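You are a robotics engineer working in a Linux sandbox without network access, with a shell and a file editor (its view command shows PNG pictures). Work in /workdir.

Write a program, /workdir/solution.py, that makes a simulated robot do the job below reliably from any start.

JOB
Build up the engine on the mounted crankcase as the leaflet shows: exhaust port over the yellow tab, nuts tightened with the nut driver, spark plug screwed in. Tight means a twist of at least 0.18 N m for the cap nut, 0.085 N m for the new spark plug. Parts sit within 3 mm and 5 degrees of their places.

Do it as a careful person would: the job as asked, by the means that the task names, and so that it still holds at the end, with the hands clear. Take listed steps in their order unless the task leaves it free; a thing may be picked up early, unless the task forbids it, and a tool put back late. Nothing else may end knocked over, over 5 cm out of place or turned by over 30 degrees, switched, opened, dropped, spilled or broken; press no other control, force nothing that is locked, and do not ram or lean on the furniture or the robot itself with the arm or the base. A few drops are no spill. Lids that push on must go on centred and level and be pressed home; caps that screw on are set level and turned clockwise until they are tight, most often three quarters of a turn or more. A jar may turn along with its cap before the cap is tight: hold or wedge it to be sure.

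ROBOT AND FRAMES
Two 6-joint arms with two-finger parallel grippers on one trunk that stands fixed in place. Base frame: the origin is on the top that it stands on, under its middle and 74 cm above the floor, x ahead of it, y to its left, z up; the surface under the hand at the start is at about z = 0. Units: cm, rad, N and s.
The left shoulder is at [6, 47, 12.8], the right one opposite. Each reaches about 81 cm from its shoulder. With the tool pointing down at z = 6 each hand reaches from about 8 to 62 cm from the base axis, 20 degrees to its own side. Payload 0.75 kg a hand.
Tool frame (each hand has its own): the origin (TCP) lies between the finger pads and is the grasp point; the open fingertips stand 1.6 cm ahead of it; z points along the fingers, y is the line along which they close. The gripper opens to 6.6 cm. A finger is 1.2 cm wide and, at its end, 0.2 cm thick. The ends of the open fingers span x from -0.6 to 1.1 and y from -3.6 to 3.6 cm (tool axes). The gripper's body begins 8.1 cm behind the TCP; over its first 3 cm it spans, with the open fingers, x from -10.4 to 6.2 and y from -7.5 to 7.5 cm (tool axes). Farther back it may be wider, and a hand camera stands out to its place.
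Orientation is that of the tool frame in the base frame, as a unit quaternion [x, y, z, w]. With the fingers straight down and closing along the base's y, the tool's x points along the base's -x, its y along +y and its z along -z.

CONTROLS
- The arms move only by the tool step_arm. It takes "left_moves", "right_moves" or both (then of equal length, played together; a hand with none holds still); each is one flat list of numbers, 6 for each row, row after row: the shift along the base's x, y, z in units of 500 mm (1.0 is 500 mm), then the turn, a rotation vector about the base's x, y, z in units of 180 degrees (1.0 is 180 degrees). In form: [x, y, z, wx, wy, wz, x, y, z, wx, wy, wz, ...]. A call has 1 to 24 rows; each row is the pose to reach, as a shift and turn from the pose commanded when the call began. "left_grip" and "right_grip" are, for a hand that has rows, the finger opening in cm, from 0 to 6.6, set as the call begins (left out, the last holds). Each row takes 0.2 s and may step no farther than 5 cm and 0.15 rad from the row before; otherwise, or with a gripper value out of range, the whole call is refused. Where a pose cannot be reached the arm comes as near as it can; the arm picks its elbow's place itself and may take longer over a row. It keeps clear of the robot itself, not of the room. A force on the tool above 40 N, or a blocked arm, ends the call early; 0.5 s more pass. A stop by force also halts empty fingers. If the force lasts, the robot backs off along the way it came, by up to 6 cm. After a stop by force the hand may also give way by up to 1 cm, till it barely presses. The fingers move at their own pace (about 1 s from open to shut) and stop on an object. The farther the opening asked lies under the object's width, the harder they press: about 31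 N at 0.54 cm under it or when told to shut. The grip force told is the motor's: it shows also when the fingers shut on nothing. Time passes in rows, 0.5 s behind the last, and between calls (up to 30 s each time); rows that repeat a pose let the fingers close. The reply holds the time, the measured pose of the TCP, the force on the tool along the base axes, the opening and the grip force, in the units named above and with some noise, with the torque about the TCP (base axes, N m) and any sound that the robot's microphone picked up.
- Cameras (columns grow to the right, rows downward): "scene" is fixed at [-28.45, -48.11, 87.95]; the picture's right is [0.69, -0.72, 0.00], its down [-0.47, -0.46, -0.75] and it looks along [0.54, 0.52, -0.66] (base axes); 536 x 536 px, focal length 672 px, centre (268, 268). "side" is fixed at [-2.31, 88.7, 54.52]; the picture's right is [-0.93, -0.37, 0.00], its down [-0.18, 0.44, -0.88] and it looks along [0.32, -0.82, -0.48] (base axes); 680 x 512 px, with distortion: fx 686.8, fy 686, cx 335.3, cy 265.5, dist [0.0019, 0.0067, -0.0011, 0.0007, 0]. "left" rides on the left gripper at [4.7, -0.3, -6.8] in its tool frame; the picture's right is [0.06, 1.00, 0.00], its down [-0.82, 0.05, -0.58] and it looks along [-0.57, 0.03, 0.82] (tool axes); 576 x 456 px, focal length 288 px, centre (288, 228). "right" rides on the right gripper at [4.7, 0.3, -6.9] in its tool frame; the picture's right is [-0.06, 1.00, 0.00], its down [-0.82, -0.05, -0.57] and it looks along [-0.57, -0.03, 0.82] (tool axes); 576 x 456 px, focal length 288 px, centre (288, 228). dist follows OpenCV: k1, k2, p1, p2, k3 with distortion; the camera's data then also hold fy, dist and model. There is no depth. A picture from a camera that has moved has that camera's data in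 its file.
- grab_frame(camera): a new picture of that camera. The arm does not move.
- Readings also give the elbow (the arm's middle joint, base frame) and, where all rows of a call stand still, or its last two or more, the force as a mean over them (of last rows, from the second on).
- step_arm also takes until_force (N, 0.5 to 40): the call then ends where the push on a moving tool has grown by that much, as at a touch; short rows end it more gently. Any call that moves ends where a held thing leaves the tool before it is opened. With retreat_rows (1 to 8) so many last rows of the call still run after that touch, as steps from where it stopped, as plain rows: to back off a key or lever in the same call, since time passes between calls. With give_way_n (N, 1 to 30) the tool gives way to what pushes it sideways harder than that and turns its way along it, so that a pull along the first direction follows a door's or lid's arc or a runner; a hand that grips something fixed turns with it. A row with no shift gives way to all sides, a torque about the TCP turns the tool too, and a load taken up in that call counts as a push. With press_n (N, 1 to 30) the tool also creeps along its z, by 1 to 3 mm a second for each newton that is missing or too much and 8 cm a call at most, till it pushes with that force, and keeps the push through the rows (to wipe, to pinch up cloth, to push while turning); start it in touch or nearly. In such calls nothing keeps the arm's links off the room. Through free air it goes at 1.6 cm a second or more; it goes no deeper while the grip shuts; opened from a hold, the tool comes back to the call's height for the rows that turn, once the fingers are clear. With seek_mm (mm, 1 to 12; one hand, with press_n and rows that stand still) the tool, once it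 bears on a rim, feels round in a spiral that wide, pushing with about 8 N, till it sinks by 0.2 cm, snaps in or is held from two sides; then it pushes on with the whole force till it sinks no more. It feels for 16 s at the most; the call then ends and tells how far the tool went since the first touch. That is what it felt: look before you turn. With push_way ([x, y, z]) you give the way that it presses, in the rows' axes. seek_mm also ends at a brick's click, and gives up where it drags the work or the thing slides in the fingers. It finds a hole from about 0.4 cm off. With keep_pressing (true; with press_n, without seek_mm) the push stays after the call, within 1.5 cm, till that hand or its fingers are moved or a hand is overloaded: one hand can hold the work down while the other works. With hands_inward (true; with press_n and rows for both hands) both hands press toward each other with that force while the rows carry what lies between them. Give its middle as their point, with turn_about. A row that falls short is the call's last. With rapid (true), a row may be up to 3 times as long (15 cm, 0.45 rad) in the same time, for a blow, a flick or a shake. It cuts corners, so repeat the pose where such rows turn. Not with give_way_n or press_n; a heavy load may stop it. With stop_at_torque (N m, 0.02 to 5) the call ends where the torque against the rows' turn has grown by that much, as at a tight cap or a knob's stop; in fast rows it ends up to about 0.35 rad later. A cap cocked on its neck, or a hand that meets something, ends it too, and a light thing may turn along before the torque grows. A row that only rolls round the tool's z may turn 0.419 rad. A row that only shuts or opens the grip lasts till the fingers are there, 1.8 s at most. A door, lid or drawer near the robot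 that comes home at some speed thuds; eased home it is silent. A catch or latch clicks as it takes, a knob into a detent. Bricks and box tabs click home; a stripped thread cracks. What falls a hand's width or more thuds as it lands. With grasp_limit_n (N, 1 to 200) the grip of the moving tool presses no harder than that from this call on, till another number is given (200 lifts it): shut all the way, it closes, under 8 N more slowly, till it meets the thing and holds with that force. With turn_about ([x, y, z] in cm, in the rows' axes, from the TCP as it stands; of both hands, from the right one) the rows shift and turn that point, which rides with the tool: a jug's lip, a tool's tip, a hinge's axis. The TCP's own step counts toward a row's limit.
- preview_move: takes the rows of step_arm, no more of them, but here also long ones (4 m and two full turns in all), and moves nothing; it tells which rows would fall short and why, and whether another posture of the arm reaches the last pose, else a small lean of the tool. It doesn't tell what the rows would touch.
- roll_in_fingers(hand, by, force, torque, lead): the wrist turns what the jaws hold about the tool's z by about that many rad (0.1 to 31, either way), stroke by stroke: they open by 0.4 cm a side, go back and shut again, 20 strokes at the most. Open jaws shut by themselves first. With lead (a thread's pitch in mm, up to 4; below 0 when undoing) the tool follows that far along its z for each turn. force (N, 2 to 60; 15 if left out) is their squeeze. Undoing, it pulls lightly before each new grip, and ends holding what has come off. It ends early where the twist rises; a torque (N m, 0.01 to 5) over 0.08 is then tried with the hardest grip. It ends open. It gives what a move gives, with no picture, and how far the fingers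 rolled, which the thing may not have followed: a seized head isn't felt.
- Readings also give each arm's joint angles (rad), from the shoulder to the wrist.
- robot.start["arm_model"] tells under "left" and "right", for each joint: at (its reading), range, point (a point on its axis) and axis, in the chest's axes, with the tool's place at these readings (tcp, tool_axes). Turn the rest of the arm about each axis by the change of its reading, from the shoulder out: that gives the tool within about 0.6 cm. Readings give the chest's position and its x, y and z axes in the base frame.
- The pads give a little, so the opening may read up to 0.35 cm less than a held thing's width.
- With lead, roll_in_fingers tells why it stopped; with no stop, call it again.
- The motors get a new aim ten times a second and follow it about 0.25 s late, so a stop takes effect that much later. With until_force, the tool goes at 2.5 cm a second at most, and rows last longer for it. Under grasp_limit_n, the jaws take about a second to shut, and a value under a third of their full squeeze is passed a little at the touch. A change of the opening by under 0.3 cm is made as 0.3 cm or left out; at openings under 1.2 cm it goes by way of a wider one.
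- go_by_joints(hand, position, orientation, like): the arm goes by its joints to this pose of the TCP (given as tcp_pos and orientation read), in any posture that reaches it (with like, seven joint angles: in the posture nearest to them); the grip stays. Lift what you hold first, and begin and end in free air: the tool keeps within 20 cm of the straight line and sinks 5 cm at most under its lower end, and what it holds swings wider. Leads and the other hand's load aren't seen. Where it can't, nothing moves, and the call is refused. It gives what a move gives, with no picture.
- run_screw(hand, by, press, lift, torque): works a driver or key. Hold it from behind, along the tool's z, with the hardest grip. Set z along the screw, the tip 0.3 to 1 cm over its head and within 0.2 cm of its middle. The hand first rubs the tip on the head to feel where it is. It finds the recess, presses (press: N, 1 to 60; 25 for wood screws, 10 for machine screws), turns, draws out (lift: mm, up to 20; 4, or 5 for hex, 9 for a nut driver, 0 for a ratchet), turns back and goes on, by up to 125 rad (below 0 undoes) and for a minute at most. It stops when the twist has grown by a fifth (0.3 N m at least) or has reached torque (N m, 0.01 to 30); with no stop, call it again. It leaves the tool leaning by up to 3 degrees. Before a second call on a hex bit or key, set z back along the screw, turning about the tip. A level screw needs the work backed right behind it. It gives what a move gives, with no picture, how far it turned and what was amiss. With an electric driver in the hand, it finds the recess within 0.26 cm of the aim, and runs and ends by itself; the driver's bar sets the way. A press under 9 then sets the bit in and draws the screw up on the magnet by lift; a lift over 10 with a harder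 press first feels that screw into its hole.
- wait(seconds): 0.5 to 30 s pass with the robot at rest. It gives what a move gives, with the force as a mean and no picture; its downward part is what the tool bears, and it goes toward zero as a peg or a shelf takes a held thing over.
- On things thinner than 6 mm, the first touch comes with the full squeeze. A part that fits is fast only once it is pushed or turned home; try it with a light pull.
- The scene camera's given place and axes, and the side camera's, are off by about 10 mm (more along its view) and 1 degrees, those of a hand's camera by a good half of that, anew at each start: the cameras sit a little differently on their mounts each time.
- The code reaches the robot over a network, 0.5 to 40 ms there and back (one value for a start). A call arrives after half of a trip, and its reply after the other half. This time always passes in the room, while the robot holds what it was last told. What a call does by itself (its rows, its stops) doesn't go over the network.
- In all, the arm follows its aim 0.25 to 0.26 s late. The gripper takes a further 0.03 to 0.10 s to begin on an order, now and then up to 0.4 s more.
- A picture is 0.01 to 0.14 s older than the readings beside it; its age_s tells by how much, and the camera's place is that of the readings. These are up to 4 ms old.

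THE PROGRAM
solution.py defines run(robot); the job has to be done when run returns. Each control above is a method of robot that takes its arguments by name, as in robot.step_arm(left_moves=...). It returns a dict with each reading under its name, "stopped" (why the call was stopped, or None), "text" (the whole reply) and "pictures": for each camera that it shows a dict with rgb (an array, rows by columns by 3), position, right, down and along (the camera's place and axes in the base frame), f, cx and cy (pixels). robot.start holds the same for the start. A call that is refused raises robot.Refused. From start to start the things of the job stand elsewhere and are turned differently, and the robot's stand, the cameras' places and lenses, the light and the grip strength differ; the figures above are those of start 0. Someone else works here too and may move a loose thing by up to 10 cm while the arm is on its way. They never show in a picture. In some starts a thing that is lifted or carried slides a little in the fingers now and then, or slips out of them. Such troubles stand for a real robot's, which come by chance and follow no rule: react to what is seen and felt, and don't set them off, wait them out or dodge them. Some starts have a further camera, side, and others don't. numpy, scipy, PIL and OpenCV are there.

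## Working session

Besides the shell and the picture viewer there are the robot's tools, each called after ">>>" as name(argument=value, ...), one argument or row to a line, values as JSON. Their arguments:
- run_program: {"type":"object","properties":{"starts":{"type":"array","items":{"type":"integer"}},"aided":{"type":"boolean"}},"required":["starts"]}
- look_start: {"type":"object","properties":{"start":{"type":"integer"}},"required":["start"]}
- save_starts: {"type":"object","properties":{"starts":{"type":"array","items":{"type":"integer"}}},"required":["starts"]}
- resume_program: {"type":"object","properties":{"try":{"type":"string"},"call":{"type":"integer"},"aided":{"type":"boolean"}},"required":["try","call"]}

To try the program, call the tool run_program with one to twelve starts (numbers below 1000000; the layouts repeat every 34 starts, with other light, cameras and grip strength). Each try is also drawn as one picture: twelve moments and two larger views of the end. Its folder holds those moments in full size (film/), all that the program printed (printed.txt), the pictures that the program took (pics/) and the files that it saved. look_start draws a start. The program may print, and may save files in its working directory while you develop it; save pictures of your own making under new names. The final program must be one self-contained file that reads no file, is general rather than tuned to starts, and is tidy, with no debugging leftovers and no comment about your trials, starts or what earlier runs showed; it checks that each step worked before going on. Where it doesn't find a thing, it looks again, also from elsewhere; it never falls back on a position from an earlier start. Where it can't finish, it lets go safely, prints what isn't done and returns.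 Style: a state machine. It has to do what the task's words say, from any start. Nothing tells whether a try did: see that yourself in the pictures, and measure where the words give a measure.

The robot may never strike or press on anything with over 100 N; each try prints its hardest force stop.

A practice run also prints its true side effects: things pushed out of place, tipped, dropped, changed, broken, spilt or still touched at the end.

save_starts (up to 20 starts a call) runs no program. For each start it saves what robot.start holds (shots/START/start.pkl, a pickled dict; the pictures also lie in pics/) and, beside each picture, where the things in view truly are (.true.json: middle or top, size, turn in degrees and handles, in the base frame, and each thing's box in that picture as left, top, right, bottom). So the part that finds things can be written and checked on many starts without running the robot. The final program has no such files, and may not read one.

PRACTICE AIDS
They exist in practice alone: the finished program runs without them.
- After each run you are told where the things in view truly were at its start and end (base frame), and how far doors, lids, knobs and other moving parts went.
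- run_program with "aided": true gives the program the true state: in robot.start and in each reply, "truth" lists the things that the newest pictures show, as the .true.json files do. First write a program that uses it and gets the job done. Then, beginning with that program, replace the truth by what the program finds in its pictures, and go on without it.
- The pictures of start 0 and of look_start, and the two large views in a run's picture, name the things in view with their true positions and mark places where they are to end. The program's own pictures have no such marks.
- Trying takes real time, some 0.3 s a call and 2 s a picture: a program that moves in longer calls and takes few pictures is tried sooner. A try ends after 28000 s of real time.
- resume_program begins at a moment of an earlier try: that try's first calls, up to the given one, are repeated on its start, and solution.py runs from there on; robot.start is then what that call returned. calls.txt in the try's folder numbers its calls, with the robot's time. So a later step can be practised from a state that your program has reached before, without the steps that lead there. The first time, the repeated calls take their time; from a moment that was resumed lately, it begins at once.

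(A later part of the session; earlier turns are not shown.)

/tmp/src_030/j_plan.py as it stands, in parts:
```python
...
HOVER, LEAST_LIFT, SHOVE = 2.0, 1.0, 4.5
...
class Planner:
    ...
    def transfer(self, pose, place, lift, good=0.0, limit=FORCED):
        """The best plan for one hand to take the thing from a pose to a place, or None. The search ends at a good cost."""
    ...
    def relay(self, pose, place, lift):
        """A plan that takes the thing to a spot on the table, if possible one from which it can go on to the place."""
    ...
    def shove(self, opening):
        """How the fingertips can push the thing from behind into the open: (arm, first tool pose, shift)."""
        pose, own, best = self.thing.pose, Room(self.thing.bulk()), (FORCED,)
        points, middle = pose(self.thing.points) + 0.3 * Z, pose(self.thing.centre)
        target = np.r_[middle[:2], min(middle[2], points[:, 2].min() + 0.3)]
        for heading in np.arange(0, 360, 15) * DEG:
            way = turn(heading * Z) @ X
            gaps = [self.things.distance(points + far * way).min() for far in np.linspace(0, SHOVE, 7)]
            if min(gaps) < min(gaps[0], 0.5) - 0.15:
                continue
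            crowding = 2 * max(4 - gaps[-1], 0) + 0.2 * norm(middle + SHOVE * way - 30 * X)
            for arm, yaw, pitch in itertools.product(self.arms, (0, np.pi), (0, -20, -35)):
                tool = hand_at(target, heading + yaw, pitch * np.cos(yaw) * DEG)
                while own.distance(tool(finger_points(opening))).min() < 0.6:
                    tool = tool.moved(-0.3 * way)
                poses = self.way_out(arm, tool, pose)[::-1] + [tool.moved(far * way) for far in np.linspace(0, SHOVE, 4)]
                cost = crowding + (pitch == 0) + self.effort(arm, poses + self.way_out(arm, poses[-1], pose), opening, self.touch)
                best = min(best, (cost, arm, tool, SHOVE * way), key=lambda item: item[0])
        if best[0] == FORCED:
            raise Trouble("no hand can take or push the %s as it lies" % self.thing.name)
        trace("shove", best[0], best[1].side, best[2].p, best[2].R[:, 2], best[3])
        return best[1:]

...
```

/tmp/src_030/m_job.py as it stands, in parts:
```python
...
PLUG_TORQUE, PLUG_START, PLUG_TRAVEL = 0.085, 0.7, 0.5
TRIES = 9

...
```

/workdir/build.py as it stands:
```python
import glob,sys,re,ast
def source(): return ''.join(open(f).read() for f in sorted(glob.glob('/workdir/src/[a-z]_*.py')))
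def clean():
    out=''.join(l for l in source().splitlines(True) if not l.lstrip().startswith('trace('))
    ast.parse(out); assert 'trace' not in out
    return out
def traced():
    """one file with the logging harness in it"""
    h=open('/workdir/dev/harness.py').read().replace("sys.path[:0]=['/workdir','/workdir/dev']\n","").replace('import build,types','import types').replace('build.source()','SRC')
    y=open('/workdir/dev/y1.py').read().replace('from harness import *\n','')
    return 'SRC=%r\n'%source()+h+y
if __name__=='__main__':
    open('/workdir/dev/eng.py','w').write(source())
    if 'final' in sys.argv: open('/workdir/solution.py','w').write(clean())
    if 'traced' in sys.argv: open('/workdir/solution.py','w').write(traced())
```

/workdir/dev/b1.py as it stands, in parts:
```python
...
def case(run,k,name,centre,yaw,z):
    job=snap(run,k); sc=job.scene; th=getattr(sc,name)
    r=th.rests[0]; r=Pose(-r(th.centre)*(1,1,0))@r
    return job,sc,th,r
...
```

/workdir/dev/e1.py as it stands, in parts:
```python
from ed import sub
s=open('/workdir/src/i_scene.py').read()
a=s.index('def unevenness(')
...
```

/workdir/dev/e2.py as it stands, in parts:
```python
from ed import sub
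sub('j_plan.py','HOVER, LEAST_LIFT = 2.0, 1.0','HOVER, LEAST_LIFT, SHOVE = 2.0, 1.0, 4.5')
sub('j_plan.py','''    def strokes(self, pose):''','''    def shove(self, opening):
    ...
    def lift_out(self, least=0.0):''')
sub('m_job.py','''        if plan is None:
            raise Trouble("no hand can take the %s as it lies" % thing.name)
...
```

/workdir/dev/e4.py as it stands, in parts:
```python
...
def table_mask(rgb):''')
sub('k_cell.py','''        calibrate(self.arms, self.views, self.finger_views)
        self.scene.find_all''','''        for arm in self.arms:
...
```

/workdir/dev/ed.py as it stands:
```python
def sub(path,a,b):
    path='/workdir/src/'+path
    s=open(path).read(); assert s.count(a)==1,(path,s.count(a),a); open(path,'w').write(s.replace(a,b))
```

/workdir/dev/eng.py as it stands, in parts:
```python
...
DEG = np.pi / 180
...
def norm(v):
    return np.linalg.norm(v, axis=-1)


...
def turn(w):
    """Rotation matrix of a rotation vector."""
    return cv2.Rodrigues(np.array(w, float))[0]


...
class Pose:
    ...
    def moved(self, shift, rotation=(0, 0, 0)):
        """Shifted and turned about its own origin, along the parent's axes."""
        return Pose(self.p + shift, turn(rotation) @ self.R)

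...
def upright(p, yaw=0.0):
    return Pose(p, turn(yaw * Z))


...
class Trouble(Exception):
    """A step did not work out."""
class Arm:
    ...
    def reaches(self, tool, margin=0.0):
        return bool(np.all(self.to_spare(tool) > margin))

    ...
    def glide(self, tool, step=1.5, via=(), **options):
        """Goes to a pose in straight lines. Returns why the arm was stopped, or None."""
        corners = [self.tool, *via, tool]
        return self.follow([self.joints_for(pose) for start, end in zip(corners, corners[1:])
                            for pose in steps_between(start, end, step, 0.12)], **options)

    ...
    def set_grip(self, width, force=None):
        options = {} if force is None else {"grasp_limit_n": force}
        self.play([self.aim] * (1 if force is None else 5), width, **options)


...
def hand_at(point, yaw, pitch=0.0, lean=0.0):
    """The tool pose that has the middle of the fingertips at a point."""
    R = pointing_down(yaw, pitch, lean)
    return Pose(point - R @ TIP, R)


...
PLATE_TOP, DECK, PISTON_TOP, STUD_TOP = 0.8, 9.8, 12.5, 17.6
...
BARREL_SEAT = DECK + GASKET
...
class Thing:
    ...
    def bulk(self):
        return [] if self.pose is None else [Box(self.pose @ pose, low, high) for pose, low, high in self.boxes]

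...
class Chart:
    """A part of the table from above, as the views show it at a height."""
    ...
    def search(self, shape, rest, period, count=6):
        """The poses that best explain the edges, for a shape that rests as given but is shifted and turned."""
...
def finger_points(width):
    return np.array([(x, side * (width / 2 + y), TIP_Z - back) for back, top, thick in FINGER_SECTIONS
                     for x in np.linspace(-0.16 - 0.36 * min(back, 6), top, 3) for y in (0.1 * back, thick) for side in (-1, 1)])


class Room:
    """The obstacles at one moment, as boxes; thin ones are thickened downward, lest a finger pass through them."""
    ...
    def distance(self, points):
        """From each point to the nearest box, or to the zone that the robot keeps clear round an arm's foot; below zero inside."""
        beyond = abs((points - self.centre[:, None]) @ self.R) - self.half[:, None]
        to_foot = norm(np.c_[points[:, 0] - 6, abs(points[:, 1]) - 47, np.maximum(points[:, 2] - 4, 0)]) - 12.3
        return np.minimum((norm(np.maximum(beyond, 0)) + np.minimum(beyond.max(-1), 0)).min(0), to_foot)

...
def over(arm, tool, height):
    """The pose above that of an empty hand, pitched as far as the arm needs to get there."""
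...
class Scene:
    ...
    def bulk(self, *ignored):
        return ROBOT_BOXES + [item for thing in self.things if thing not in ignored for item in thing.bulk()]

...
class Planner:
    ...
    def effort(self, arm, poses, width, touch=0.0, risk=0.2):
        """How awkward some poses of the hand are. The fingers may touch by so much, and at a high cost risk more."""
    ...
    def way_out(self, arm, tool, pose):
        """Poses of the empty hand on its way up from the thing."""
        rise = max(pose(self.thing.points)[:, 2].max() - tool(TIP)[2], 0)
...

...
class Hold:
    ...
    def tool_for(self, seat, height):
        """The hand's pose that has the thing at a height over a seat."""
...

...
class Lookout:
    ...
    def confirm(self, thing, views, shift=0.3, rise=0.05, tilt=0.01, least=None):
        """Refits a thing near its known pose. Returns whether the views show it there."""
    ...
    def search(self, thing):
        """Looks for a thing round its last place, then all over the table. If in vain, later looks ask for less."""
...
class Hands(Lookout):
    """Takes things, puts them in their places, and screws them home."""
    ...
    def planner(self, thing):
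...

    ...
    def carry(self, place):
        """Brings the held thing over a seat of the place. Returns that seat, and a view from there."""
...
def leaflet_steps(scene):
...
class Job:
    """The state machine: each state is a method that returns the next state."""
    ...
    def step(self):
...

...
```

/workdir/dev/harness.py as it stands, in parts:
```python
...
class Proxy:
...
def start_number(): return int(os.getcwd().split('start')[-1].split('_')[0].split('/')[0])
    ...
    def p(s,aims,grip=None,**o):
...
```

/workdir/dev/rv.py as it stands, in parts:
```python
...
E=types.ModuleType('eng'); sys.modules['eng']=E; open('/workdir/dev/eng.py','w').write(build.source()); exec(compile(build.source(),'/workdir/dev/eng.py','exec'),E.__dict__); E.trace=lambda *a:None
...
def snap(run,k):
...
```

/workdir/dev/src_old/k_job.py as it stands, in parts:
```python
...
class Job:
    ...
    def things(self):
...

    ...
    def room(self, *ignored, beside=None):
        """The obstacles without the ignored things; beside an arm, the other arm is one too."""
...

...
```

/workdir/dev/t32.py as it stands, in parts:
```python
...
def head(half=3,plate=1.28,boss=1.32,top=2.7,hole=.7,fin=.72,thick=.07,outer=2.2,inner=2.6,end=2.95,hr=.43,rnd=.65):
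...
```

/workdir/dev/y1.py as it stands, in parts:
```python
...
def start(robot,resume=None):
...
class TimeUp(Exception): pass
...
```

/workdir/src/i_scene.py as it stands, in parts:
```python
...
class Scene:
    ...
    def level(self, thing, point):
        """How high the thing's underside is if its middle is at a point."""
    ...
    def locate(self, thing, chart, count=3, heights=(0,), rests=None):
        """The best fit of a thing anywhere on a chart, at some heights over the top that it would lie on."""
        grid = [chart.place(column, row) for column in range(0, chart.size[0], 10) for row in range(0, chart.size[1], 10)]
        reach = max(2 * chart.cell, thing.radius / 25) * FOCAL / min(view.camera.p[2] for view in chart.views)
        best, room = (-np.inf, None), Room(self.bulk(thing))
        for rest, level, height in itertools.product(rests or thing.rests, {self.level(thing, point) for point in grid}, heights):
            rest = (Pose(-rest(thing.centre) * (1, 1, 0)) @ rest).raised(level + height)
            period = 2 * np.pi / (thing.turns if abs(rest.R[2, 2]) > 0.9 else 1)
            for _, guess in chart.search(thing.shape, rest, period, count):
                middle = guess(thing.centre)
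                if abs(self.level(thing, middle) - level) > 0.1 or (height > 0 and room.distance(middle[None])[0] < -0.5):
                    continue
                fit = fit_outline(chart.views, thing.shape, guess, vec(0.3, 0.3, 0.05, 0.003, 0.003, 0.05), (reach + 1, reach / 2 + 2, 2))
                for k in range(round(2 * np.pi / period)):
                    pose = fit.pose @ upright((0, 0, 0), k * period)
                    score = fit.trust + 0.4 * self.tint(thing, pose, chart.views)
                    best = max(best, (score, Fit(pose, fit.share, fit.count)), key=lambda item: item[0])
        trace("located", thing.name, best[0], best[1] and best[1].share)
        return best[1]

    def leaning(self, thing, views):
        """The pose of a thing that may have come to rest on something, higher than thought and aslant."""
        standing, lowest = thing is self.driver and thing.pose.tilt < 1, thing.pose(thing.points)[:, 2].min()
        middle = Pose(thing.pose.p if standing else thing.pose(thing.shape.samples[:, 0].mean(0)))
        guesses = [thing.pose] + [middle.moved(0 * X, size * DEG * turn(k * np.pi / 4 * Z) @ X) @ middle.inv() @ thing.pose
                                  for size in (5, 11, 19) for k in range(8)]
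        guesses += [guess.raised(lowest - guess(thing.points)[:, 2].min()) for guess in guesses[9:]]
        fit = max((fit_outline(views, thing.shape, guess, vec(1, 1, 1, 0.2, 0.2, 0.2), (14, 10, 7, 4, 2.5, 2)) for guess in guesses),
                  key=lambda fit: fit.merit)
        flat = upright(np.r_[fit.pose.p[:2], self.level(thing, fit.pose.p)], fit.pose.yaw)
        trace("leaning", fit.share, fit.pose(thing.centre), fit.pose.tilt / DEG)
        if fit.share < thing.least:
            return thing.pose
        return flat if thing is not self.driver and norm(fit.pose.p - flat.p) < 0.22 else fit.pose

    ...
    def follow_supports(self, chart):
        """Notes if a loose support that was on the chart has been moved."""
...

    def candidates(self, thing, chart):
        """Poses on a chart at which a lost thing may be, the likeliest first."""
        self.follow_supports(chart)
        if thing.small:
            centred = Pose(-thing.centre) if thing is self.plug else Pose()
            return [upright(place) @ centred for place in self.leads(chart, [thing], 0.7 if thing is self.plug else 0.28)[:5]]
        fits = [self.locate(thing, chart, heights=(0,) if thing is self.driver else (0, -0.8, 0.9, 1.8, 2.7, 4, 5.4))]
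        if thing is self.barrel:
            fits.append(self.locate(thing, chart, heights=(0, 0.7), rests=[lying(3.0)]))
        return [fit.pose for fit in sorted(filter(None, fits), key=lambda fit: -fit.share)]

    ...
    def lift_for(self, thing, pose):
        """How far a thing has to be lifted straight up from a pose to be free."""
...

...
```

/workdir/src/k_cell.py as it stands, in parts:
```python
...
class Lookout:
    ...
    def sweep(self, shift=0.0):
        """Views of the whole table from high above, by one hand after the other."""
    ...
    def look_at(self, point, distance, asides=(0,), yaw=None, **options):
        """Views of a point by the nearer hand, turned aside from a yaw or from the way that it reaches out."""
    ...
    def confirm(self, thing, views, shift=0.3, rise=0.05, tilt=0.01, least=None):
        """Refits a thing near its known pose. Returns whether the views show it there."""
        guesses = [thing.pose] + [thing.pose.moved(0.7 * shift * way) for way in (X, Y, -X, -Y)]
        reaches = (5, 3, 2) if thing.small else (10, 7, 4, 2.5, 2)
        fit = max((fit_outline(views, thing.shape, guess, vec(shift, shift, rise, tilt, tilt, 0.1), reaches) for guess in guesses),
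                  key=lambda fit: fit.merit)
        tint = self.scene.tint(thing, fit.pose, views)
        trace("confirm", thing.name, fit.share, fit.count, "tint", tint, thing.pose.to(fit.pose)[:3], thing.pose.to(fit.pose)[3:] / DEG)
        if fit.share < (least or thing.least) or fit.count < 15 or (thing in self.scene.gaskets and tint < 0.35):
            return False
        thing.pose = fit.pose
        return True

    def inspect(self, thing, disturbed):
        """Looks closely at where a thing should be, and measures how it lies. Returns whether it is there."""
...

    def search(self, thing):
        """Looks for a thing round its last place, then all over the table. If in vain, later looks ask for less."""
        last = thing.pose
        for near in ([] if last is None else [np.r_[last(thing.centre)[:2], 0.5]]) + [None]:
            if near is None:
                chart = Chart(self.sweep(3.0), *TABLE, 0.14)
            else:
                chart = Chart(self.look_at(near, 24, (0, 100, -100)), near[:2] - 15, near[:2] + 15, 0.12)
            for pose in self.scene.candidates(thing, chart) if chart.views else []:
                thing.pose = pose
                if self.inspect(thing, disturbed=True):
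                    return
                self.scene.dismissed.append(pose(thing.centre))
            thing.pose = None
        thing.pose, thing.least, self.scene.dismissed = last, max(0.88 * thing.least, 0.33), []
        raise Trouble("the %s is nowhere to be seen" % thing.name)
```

```bash
cd /workdir/dev; cat > b2.py <<'EOF'
from b1 import *
def shove(self, opening, verbose=True):
        pose, own, best = self.thing.pose, Room(self.thing.bulk()), (FORCED,)
        points, middle = pose(self.thing.points) + 0.3 * Z, pose(self.thing.centre)
        target = np.r_[middle[:2], min(middle[2], points[:, 2].min() + 0.3)]
        for heading in np.arange(0, 360, 15) * DEG:
            way = turn(heading * Z) @ X
            gaps = [self.things.distance(points + far * way).min() for far in np.linspace(0, SHOVE, 7)]
            if min(gaps) < min(gaps[0], 0.5) - 0.15:
                continue
            crowding = 2 * max(4 - gaps[-1], 0) + 0.2 * norm(middle + SHOVE * way - 30 * X)
            res=[]
            for arm, yaw, pitch, lean in itertools.product(self.arms, (0, np.pi, np.pi/2,-np.pi/2), (0, -20, -35, 20, 35), (0,20,-20,35,-35)):
                tool = hand_at(target, heading + yaw, pitch * DEG, lean*DEG)
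                while own.distance(tool(finger_points(opening))).min() < 0.6:
                    tool = tool.moved(-0.3 * way)
                if not arm.reaches(tool): continue
                poses = self.way_out(arm, tool, pose)[::-1] + [tool.moved(far * way) for far in np.linspace(0, SHOVE, 4)]
                cost = crowding + (pitch == 0) + self.effort(arm, poses + self.way_out(arm, poses[-1], pose), opening, self.touch)
                if cost<np.inf: res.append((round(cost,1),arm.side,round(yaw/DEG),pitch,lean))
            print(round(heading/DEG),np.array(gaps),sorted(res)[:5])
for run,k,name,c,rv_ in (('031_start5',13,'plug',(47.33,-10.28),(-17.45,-88.36,4.79)),('031_start31',13,'plug',(17.88,-.97),(-20,-87.7,3.7)),('031_start8',6,'driver',(22.32,-35.85),(66.78,-60.51,4.14))):
    job,sc,th,r=case(run,k,name,c,0,0)
    axis=turn(np.array(rv_)*DEG)@Z
    th.pose=upright(np.r_[c,0],np.arctan2(axis[1],axis[0])+np.pi/2)@r
    job.hands.hold=None
    t=time.time(); print(run); shove(job.hands.planner(th),.45*th.grip.widths[0]); print(time.time()-t)
EOF
python3 b2.py
```

```text
031_start5
0 [0.87 0.78 0.68 0.59 0.49 0.4  0.57] [(np.float64(12.5), 'right', -90, 35, 0), (np.float64(13.5), 'right', -90, 35, -20), (np.float64(13.5), 'right', 90, -20, -35), (np.float64(13.6), 'right', 0, -20, 35), (np.float64(13.6), 'right', 90, -20, -20)]
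180 [0.87 0.97 1.06 1.16 1.25 1.35 1.44] [(np.float64(9.6), 'right', 90, 35, 0), (np.float64(10.5), 'right', 90, 35, 20), (np.float64(10.5), 'right', 180, -20, 35), (np.float64(41.2), 'right', 90, 35, -20), (np.float64(41.3), 'right', 180, 0, 35)]
195 [0.87 1.16 1.44 1.73 2.01 2.3  2.58] []
210 [0.87 1.33 1.78 2.24 2.69 3.14 3.6 ] []
225 [0.87 1.47 2.06 2.65 3.25 3.84 4.43] []
240 [0.87 1.56 2.26 2.95 3.64 4.33 5.02] []
255 [0.87 1.62 2.36 3.1  3.85 4.59 5.33] []
270 [0.87 1.62 2.36 3.1  3.85 4.59 5.34] []
285 [0.87 1.57 2.26 2.95 3.65 4.34 5.04] []
300 [0.87 1.47 2.07 2.66 3.26 3.86 4.45] []
315 [0.87 1.33 1.79 2.25 2.71 3.17 3.62] []
330 [0.87 1.16 1.45 1.74 2.03 2.32 2.62] []
345 [0.87 0.97 1.07 1.17 1.27 1.38 1.55] [(np.float64(10.8), 'right', -90, 35, 0), (np.float64(11.5), 'right', -90, 35, -20), (np.float64(11.6), 'right', 0, 20, 35), (np.float64(11.6), 'right', 90, -35, -35), (np.float64(11.7), 'right', 0, 35, 35)]
20.828369140625
031_start31
0 [-0.08 -0.08 -0.08 -0.09 -0.09 -0.09 -0.1 ] [(np.float64(42.2), 'right', -90, 35, -20)]
180 [-0.08 -0.08 -0.07 -0.07 -0.07 -0.07  0.18] [(np.float64(43.4), 'right', 90, 35, -20), (np.float64(44.4), 'right', 0, 35, -35), (np.float64(74.4), 'right', 90, 35, 0)]
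195 [-0.08  0.12  0.31  0.51  0.71  0.9   1.13] [(np.float64(40.5), 'right', 90, 35, 0), (np.float64(40.8), 'right', -90, -35, 0), (np.float64(41.2), 'right', 90, 20, 0), (np.float64(41.3), 'left', 90, 20, 0)]
210 [-0.08  0.3   0.68  1.05  1.43  1.81  2.18] []
225 [-0.08  0.45  0.98  1.52  2.05  2.58  3.11] []
240 [-0.08  0.57  1.22  1.87  2.52  3.17  3.77] []
255 [-0.08  0.65  1.37  2.1   2.82  3.55  4.13] []
270 [-0.08  0.67  1.42  2.17  2.92  3.67  4.3 ] []
285 [-0.08  0.64  1.37  2.09  2.82  3.54  4.11] []
300 [-0.08  0.57  1.22  1.87  2.51  3.16  3.77] []
315 [-0.08  0.45  0.98  1.51  2.03  2.56  3.09] []
330 [-0.08  0.29  0.67  1.04  1.41  1.78  2.16] []
345 [-0.08  0.11  0.3   0.5   0.69  0.88  1.07] []
43.033020973205566
031_start8
0.05054593086242676
```

```bash
cd /workdir/runs; python3 - <<'EOF'
import glob,re,collections
rows=[]
for f in sorted(glob.glob('0[23]*_start*/log.txt')):
    last=None
    for l in open(f):
        m=re.search(r'truth \[([^\]]*)\].*mine \[([^\]]*)\]',l)
        if m:
            a=[float(x) for x in m[1].split(',')]; b=[float(x) for x in m[2].split()]; last=sum((x-y)**2 for x,y in zip(a,b))**.5
        if '   look' in l: last=None
        m=re.search(r'confirm (\w+ gasket) ([\d.]+) ([\d.]+) tint (-?[\d.]+)',l)
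        if m and float(m[4])<0.55 and float(m[2])>0.4: rows.append((m[1],float(m[4]),float(m[2]),float(m[3]),last and round(last,1),f[:14],l.split()[0]))
for r in sorted(rows): print(r)
EOF
```

```text
('base gasket', -0.515, 0.637, 300.697, None, '024_start141/l', '[105')
('base gasket', 0.0, 0.559, 110.114, None, '027_start220/l', '[112')
('base gasket', 0.0, 0.573, 110.071, 0.5, '031_start6/log', '[127')
('base gasket', 0.386, 0.588, 138.681, None, '027_start220/l', '[115')
('base gasket', 0.483, 0.564, 133.149, 0.3, '022_start2/log', '[138')
('base gasket', 0.492, 0.583, 275.161, None, '024_start138/l', '[102')
('base gasket', 0.499, 0.632, 149.234, None, '030_start782/l', '[106')
('base gasket', 0.517, 0.684, 161.331, None, '030_start1054/', '[115')
('head gasket', 0.077, 0.733, 340.314, 45.8, '022_start1/log', '[390')
('head gasket', 0.078, 0.718, 333.161, 45.7, '022_start1/log', '[519')
('head gasket', 0.078, 0.733, 340.046, 45.7, '022_start1/log', '[433')
('head gasket', 0.081, 0.729, 338.326, 45.7, '022_start1/log', '[347')
('head gasket', 0.085, 0.724, 335.906, 45.8, '022_start1/log', '[476')
('head gasket', 0.25, 0.983, 456.0, 0.7, '031_start4/log', '[434')
('head gasket', 0.258, 0.991, 460.0, 0.7, '031_start4/log', '[562')
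('head gasket', 0.26, 0.903, 209.467, 0.4, '031_start6/log', '[322')
('head gasket', 0.26, 0.994, 461.0, 0.7, '031_start4/log', '[306')
('head gasket', 0.26, 1.0, 464.0, 0.7, '031_start4/log', '[370')
('head gasket', 0.261, 0.996, 462.0, 0.7, '031_start4/log', '[626')
('head gasket', 0.274, 0.998, 463.0, 0.7, '031_start4/log', '[498')
('head gasket', 0.29, 1.0, 464.0, 0.6, '031_start4/log', '[603')
('head gasket', 0.312, 0.998, 463.0, 0.6, '031_start4/log', '[667')
('head gasket', 0.315, 0.996, 462.0, 0.6, '031_start4/log', '[411')
('head gasket', 0.331, 1.0, 464.0, 0.6, '031_start4/log', '[475')
('head gasket', 0.335, 0.996, 462.0, 0.6, '031_start4/log', '[347')
('head gasket', 0.337, 0.991, 460.0, 0.6, '031_start4/log', '[539')
('head gasket', 0.517, 0.573, 132.884, 5.3, '022_start3/log', '[278')
```

```bash
cd /workdir/dev; python3 - <<'EOF'
from ed import sub
sub('k_cell.py','tint < 0.35','tint < 0.18')
sub('j_plan.py','''        pose, own, best = self.thing.pose, Room(self.thing.bulk()), (FORCED,)
''','''        pose, own, best = self.thing.pose, Room(self.thing.bulk()), (2 * FORCED,)
''')
sub('j_plan.py','''            for arm, yaw, pitch in itertools.product(self.arms, (0, np.pi), (0, -20, -35)):
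                tool = hand_at(target, heading + yaw, pitch * np.cos(yaw) * DEG)
                while own.distance(tool(finger_points(opening))).min() < 0.6:
                    tool = tool.moved(-0.3 * way)
                poses = self.way_out(arm, tool, pose)[::-1] + [tool.moved(far * way) for far in np.linspace(0, SHOVE, 4)]
                cost = crowding + (pitch == 0) + self.effort(arm, poses + self.way_out(arm, poses[-1], pose), opening, self.touch)
                best = min(best, (cost, arm, tool, SHOVE * way), key=lambda item: item[0])
        if best[0] == FORCED:
''','''            for aside, pitch, arm in itertools.product((0, 180, 90, -90), (-20, 20, -35, 35, 0), self.arms):
                tool = hand_at(target, heading + aside * DEG, pitch * DEG)
                cost = crowding + (tool.R[:, 2] @ way < 0.3) + (abs(aside) == 90)
                while own.distance(tool(finger_points(opening))).min() < 0.6:
                    tool = tool.moved(-0.3 * way)
                if cost + self.effort(arm, [tool], opening, self.touch) < best[0]:
                    poses = self.way_out(arm, tool, pose)[::-1] + [tool.moved(far * way) for far in np.linspace(0, SHOVE, 4)]
                    cost += self.effort(arm, poses + self.way_out(arm, poses[-1], pose), opening, self.touch)
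                    best = min(best, (cost, arm, tool, SHOVE * way), key=lambda item: item[0])
        if best[0] == 2 * FORCED:
''')
EOF
cat > b3.py <<'EOF'
from b1 import *
E.trace=lambda *a:print('   ',*a)
for run,k,name,c,rv_ in (('031_start5',13,'plug',(47.33,-10.28),(-17.45,-88.36,4.79)),('031_start31',13,'plug',(17.88,-.97),(-20,-87.7,3.7)),('031_start8',6,'driver',(22.32,-35.85),(66.78,-60.51,4.14))):
    job,sc,th,r=case(run,k,name,c,0,0)
    axis=turn(np.array(rv_)*DEG)@Z
    th.pose=upright(np.r_[c,0],np.arctan2(axis[1],axis[0])+np.pi/2)@r
    job.hands.hold=None; place=[s for s in leaflet_steps(sc) if s.thing is th][0].place
    print(run)
    for i in range(6):
        t=time.time(); pl=job.hands.planner(th)
        plan=pl.transfer(th.pose,place,2) or pl.relay(th.pose,place,2) or pl.transfer(th.pose,place,2,limit=2*FORCED)
        print(' plan',plan and plan.cost,time.time()-t)
        if plan: break
        try: arm,tool,shift=pl.shove(.45*th.grip.widths[0])
        except Trouble as e: print(e); break
        th.pose=th.pose.moved(.8*shift); print(time.time()-t,th.pose(th.centre))
EOF
python3 b3.py
```

```text
031_start5
 plan None 4.239370822906494
    shove 11.620665113934535 right [ 51.83 -11.48   1.71] [ 0.    0.57 -0.82] [-4.5  0.   0. ]
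5.804904937744141 [ 43.73 -10.28   0.95]
 plan None 5.238383769989014
    shove 9.816435668799144 right [ 48.23 -11.48   1.71] [ 0.    0.57 -0.82] [-4.5  0.   0. ]
7.070539712905884 [ 40.13 -10.28   0.95]
 plan None 5.725436687469482
    shove 7.108590408700032 right [36.12 -8.22  2.22] [ 0.17  0.3  -0.94] [ 3.9  -2.25  0.  ]
7.7079479694366455 [ 43.25 -12.08   0.95]
 plan None 4.921170473098755
    shove 5.540713636379775 right [ 38.58 -10.83   2.11] [ 0.55 -0.15 -0.82] [ 4.35 -1.16  0.  ]
7.322585344314575 [ 46.73 -13.01   0.95]
 plan None 4.349686145782471
    shove 5.697300907061271 right [ 51.23 -14.22   1.71] [ 0.    0.57 -0.82] [-4.5  0.   0. ]
6.730105400085449 [ 43.13 -13.01   0.95]
 plan 2.7093294074149545 1.2335445880889893
031_start31
 plan None 8.544041395187378
    shove 42.5247140691867 right [22.54 -0.97  1.71] [-0.15  0.55 -0.82] [-4.35 -1.16  0.  ]
10.885468482971191 [14.4  -1.9   0.95]
 plan None 8.021791219711304
    shove 10.966536706235608 right [19.06 -1.9   1.71] [-0.15  0.55 -0.82] [-4.35 -1.16  0.  ]
10.16003942489624 [10.93 -2.83  0.95]
 plan None 7.724790334701538
    shove 5.8153136272919 right [8.84 0.78 2.11] [-0.29  0.5  -0.82] [ 2.25 -3.9   0.  ]
9.452498435974121 [12.73 -5.95  0.95]
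 plan 2.8574804362404915 1.262568712234497
031_start8
 plan None 0.642087459564209
no hand can take or push the nut driver as it lies
```

```bash
cd /workdir/dev; python3 - <<'EOF'
from ed import sub
sub('j_plan.py','crowding = 2 * max(4 - gaps[-1], 0) + 0.2 * norm(middle + SHOVE * way - 30 * X)','crowding = 2.5 * max(5 - gaps[-1], 0) + 0.12 * norm(middle + SHOVE * way - 30 * X)')
sub('m_job.py','TRIES = 9','TRIES = 11')
sub('k_cell.py','''        """Looks for a thing round its last place, then all over the table. If in vain, later looks ask for less."""
        last = thing.pose
        for near in ([] if last is None else [np.r_[last(thing.centre)[:2], 0.5]]) + [None]:
            if near is None:
                chart = Chart(self.sweep(3.0), *TABLE, 0.14)
            else:
                chart = Chart(self.look_at(near, 24, (0, 100, -100)), near[:2] - 15, near[:2] + 15, 0.12)
            for pose in self.scene.candidates(thing, chart) if chart.views else []:
                thing.pose = pose
                if self.inspect(thing, disturbed=True):
                    return
                self.scene.dismissed.append(pose(thing.centre))
            thing.pose = None
        thing.pose, thing.least, self.scene.dismissed = last, max(0.88 * thing.least, 0.33), []
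''','''        """Looks for a lost thing. If in vain, later looks ask for less."""
        last = thing.pose
        for pose in self.likely_poses(thing, last):
            thing.pose = pose
            if self.inspect(thing, disturbed=True):
                return
            self.scene.dismissed.append(pose(thing.centre))
            thing.pose = None
        thing.pose, thing.least, self.scene.dismissed = last, max(0.88 * thing.least, 0.33), []
''')
sub('k_cell.py','''    def search(self, thing):
''','''    def likely_poses(self, thing, last):
        """Where a thing may be: on top of the studs if it was last near them, round its last place, or anywhere on the table."""
        if last is not None:
            near, top = np.r_[last(thing.centre)[:2], 0.5], self.scene.crankcase.pose(STUD_TOP * Z)
            if thing.turns == 4 and norm((near - top)[:2]) < 8:
                thing.pose = upright(top)
                views = self.look_at(top + 2 * thing.centre, 16, (0, 100, -100))
                yield from self.scene.perched(thing, Chart(views, top[:2] - 7, top[:2] + 7, 0.08))
                thing.pose = None
            yield from self.scene.candidates(thing, Chart(self.look_at(near, 24, (0, 100, -100)), near[:2] - 15, near[:2] + 15, 0.12))
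            thing.pose = None
        yield from self.scene.candidates(thing, Chart(self.sweep(3.0), *TABLE, 0.14))

    def search(self, thing):
''')
sub('i_scene.py','''        """Poses on a chart at which a lost thing may be, the likeliest first."""
        self.follow_supports(chart)
''','''        """Poses on a chart at which a lost thing may be, the likeliest first."""
        if not chart.views:
            return []
        self.follow_supports(chart)
''')
sub('i_scene.py','''    def candidates(self, thing, chart):
''','''    def perched(self, thing, chart):
        """The pose of a thing that lies on the ends of the studs or has stuck just below them, if the chart shows one."""
        fit = self.locate(thing, chart, heights=STUD_TOP - PLATE_TOP - vec(0, 0.8, 1.6)) if chart.views else None
        return [fit.pose] if fit and fit.share > 0.25 else []

    def candidates(self, thing, chart):
''')
EOF
python3 b3.py; cd ..; grep -n "" runs/031_start4/log.txt | grep -n "XDROP\|XGIVE"; W=150 bash dev/lg.sh 031 4 670 760 | grep -v "lead\|look" | head -70
```

```text
031_start5
 plan None 4.396244049072266
    shove 14.081238693774516 right [ 51.83 -11.48   1.71] [ 0.    0.57 -0.82] [-4.5  0.   0. ]
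5.9983954429626465 [ 43.73 -10.28   0.95]
 plan None 5.1703877449035645
    shove 12.257950518376978 right [ 48.23 -11.48   1.71] [ 0.    0.57 -0.82] [-4.5  0.   0. ]
7.090635538101196 [ 40.13 -10.28   0.95]
 plan None 5.9622461795806885
    shove 6.8872563627032255 right [36.79 -7.25  2.22] [ 0.24  0.24 -0.94] [ 3.18 -3.18  0.  ]
7.869007349014282 [ 42.68 -12.83   0.95]
 plan 3.0084905441035854 1.3876233100891113
031_start31
 plan None 8.365674018859863
    shove 45.126883929823904 right [22.54 -0.97  1.71] [-0.15  0.55 -0.82] [-4.35 -1.16  0.  ]
10.693773984909058 [14.4  -1.9   0.95]
 plan None 8.018807888031006
    shove 12.777919675490963 right [19.06 -1.9   1.71] [-0.15  0.55 -0.82] [-4.35 -1.16  0.  ]
10.225502252578735 [10.93 -2.83  0.95]
 plan None 7.505626201629639
    shove 4.363643108894637 right [8.84 0.78 2.11] [-0.29  0.5  -0.82] [ 2.25 -3.9   0.  ]
9.132037878036499 [12.73 -5.95  0.95]
 plan 2.8574804362404915 1.2258694171905518
031_start8
 plan None 0.6461055278778076
no hand can take or push the nut driver as it lies
97:97:[88 204s] XDROP base gasket row 18 of 24 [26.59  6.81 21.22] 0.421
195:195:[183 342s] XDROP toppled [18. 27.  3.] [ 0. -1.  0.]
324:324:[280 501s] XDROP head gasket row 12 of 24 [27.96 10.33 22.67] 0.266
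582:582:[669 1272s] XGIVEUP fit the head gasket
605:605:[689 1299s] XDROP head row 10 of 12 [22.59  2.36 19.59] 0.603
683:683:[770 1470s] XGIVEUP fit the head
[671 1275s]    truth [38.1, 10.7, 1.3] [0.0, 2.6] yaw 73.0 tilt 0 mine [37.96 11.14  1.25]
[671 1275s] confirm head 0.947 213.081 tint 0.0 [0.03 0.04 0.05] [-0.01  0.    0.03]
[671 1275s] == decide fit the head
[671 1275s] off seat [ 15.97   9.   -15.47] [ -0.29   0.19 -16.44]
[671 1275s] == take fit the head
[671 1275s] plan left 0.0 6.0 0.0 tilts 0.016 0.337 True
[673 1280s]    truth [38.1, 10.7, 1.3] [0.0, 2.6] yaw 73.0 tilt 0 mine [37.99 11.17  1.3 ]
[673 1280s] confirm head 0.854 228.047 tint 0.0 [0.01 0.04 0.03] [ 0.04  0.01 -0.08]
[685 1292s] gripped 5.92 6.0 [-0.01  0.07  0.18] [-3.3  5.3  2.6]
[687 1293s]    truth [38.0, 10.7, 3.0] [1.7, 4.4] yaw 73.0 tilt 0 mine [37.96 11.31  3.04]
[687 1293s] in hand [ 0.   -0.   -0.02] [ 0.08 -0.07  0.  ] 0.755 183.549 5.92
[687 1293s] == put fit the head
[687 1293s] carry 0.0
[689 1299s] XDROP head row 10 of 12 [22.59  2.36 19.59] 0.603
[691 1301s] TROUBLE the left arm was stopped on its way
[691 1301s] == recover fit the head
[691 1301s]    anchor [22.87  2.38 21.7 ]
[692 1302s]    anchor [ 29.88 -49.96  32.45]
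[695 1306s] == find fit the head
[697 1309s]    truth [22.4, 2.1, 18.9] [17.6, 20.2] yaw 25.0 tilt 0 mine [22.02  2.17 16.77]
[699 1312s]    truth [22.4, 2.1, 18.9] [17.6, 20.2] yaw 25.0 tilt 0 mine [22.02  2.17 16.77]
[699 1312s] leaning 0.448 [22.11  2.25 16.01] 10.132
[699 1312s] confirm head 0.4 204.697 tint 0.0 [ 0.46 -0.01 -0.04] [ 0.09 -0.03 -2.07]
[699 1312s] == search fit the head
[702 1318s]    truth [22.4, 2.1, 18.9] [17.6, 20.2] yaw 25.0 tilt 0 mine [22.02  2.17 16.77]
[705 1324s]    truth [22.4, 2.1, 18.9] [17.6, 20.2] yaw 25.0 tilt 0 mine [22.02  2.17 16.77]
[710 1335s]    truth [22.4, 2.1, 18.9] [17.6, 20.2] yaw 25.0 tilt 0 mine [22.02  2.17 16.77]
[710 1335s] located head 0.413 0.482
[713 1342s]    truth [22.4, 2.1, 18.9] [17.6, 20.2] yaw 25.0 tilt 0 mine [34.72  6.83  1.31]
[715 1346s]    truth [22.4, 2.1, 18.9] [17.6, 20.2] yaw 25.0 tilt 0 mine [34.72  6.83  1.31]
[715 1346s] leaning 0.167 [34.66  6.65  0.1 ] 10.196
[715 1346s] confirm head 0.117 54.351 tint 0.0 [-0.02 -0.4   0.01] [-0.03  0.03 -0.18]
[752 1407s] located peg board 1.179 0.879
[752 1407s] located gasket rest 1.174 0.908
[752 1407s] located driver stand 1.168 0.882
[752 1407s] located head 0.576 0.591
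[754 1432s]    truth [22.4, 2.1, 18.9] [17.6, 20.2] yaw 25.0 tilt 0 mine [33.42  5.83  0.2 ]
[756 1435s]    truth [22.4, 2.1, 18.9] [17.6, 20.2] yaw 25.0 tilt 0 mine [33.42  5.83  0.2 ]
[756 1435s] leaning 0.681 [33.52  5.83  0.03] 1.323
[756 1435s] confirm head 0.681 305.143 tint 0.0 [ 0. -0. -0.] [ 0.   -0.02 -0.  ]
[756 1435s] == decide fit the head
[756 1435s] off seat [ 11.52   3.68 -16.75] [ 0.48 -1.05 41.45]
[756 1435s] == take fit the head
[756 1435s] == shove fit the head
[756 1435s] TROUBLE no hand can take or push the head as it lies
[756 1435s] == recover fit the head
[756 1435s]    anchor [34.94  6.75  8.41]
[757 1441s]    anchor [ 29.92 -50.03  32.03]
[758 1442s] == find fit the head
[760 1445s]    truth [22.4, 2.1, 18.9] [17.6, 20.2] yaw 25.0 tilt 0 mine [33.52  5.83  0.03]
```

```bash
cd /workdir/dev; python3 - <<'EOF'
from ed import sub
sub('i_scene.py','''                if abs(self.level(thing, middle) - level) > 0.1 or (height > 0 and room.distance(middle[None])[0] < -0.5):''',
'''                if abs(self.level(thing, middle) - level) > 0.1 or level + height < 0 or (height > 0 and room.distance(middle[None])[0] < -0.5):''')
sub('i_scene.py','''        if fit.share < thing.least:
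            return thing.pose
''','''        if fit.share < thing.least or fit.pose(thing.centre)[2] < min(thing.centre[2], thing.grip.widths[0] / 2) - 0.6:
            return thing.pose
''')
EOF
cat > y7.py <<'EOF'
"""recovery test: each large part is let fall once just over the studs"""
from y1 import *
def run(robot):
    E,job,rob,state=start(robot); H=job.hands; n=start_number(); rng=np.random.default_rng(n+7)
    job.steps=job.steps[:4]; E.TRIES=5; dropped=set(); carry=E.Hands.carry
    def c(s,place):
        seat,view=carry(s,place); h=s.hold; name=h.thing.name
        if name in dropped or place is not job.step.place: return seat,view
        dropped.add(name); arm=h.arm
        for _ in range(20):
            yaw=rng.uniform(0,35)*E.DEG*rng.choice([-1,1]); a=rng.uniform(0,6.3); r=rng.uniform(0,2.5)
            tool=h.tool_for(seat.moved(r*np.array([np.cos(a),np.sin(a),0]),yaw*E.Z),place.depth+rng.uniform(1.3,2.5))
            if arm.reaches(tool) and arm.reaches(E.over(arm,tool,5)): break
        arm.glide(tool,0.7); w=h.where; rob.trace('XDROP',name,w.p,yaw/E.DEG,r)
        arm.set_grip(6.6,200); arm.glide(E.over(arm,tool,5),1.0); arm.set_grip(0)
        raise E.Trouble('the %s slipped out'%name)
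    E.Hands.carry=c
    def give_up(s):
        rob.trace('XGIVEUP',s.steps and s.step.words); return s.finish
    E.Job.give_up=give_up
    tr=E.trace
    def trace(*a):
        tr(*a)
        if a[0]=='==' and time.time()-rob.t0>60*42: raise TimeUp()
    E.trace=trace
    try: job.run(getattr(job,state))
    except TimeUp: rob.trace('TIME UP')
    except Exception: rob.trace(traceback.format_exc()); raise
EOF
cat > b4.py <<'EOF'
from rv import *
E.trace=lambda *a:print('   ',*a)
run='031_start4'; job=snap(run,0); sc=job.scene
sc.gaskets[0].pose=sc.crankcase.pose@upright(DECK*Z); sc.barrel.pose=sc.crankcase.pose@upright(BARREL_SEAT*Z)
vs=[view(job,run,n) for n in (697,699)]; top=sc.crankcase.pose(STUD_TOP*Z)
t=time.time(); c=sc.perched(sc.head,Chart(vs,top[:2]-7,top[:2]+7,.08)); print(time.time()-t,[(p.p,p.yaw/DEG) for p in c])
sc.head.pose=c[0]; sc.head.pose=sc.leaning(sc.head,vs); print(job.hands.confirm(sc.head,vs,.6,.1))
place=[s for s in leaflet_steps(sc) if s.thing is sc.head][0].place; job.hands.hold=None
print(job.hands.planner(sc.head).transfer(sc.head.pose,place,sc.lift_for(sc.head,sc.head.pose)).cost)
EOF
python3 b4.py; cd ..; python3 build.py
```

```text
    located head 0.8870596416595589 0.9428405165672302
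0.4020822048187256 [(array([22.41,  2.26, 17.54]), np.float64(26.245900212991625))]
    leaning 0.9397088289260864 [22.42  2.26 18.84] 0.05983388423095006
    confirm head 0.9396412968635559 477.3377685546875 tint 0.0 [ 0.  0. -0.] [0.01 0.01 0.  ]
True
3.661530200860241e-05
```

```bash
cd /workdir; printf 'import sys; sys.path[:0]=["/workdir/dev"]\nfrom y7 import run\n' > solution.py; cp -r src dev/src_032
```

```text
(no output)
```

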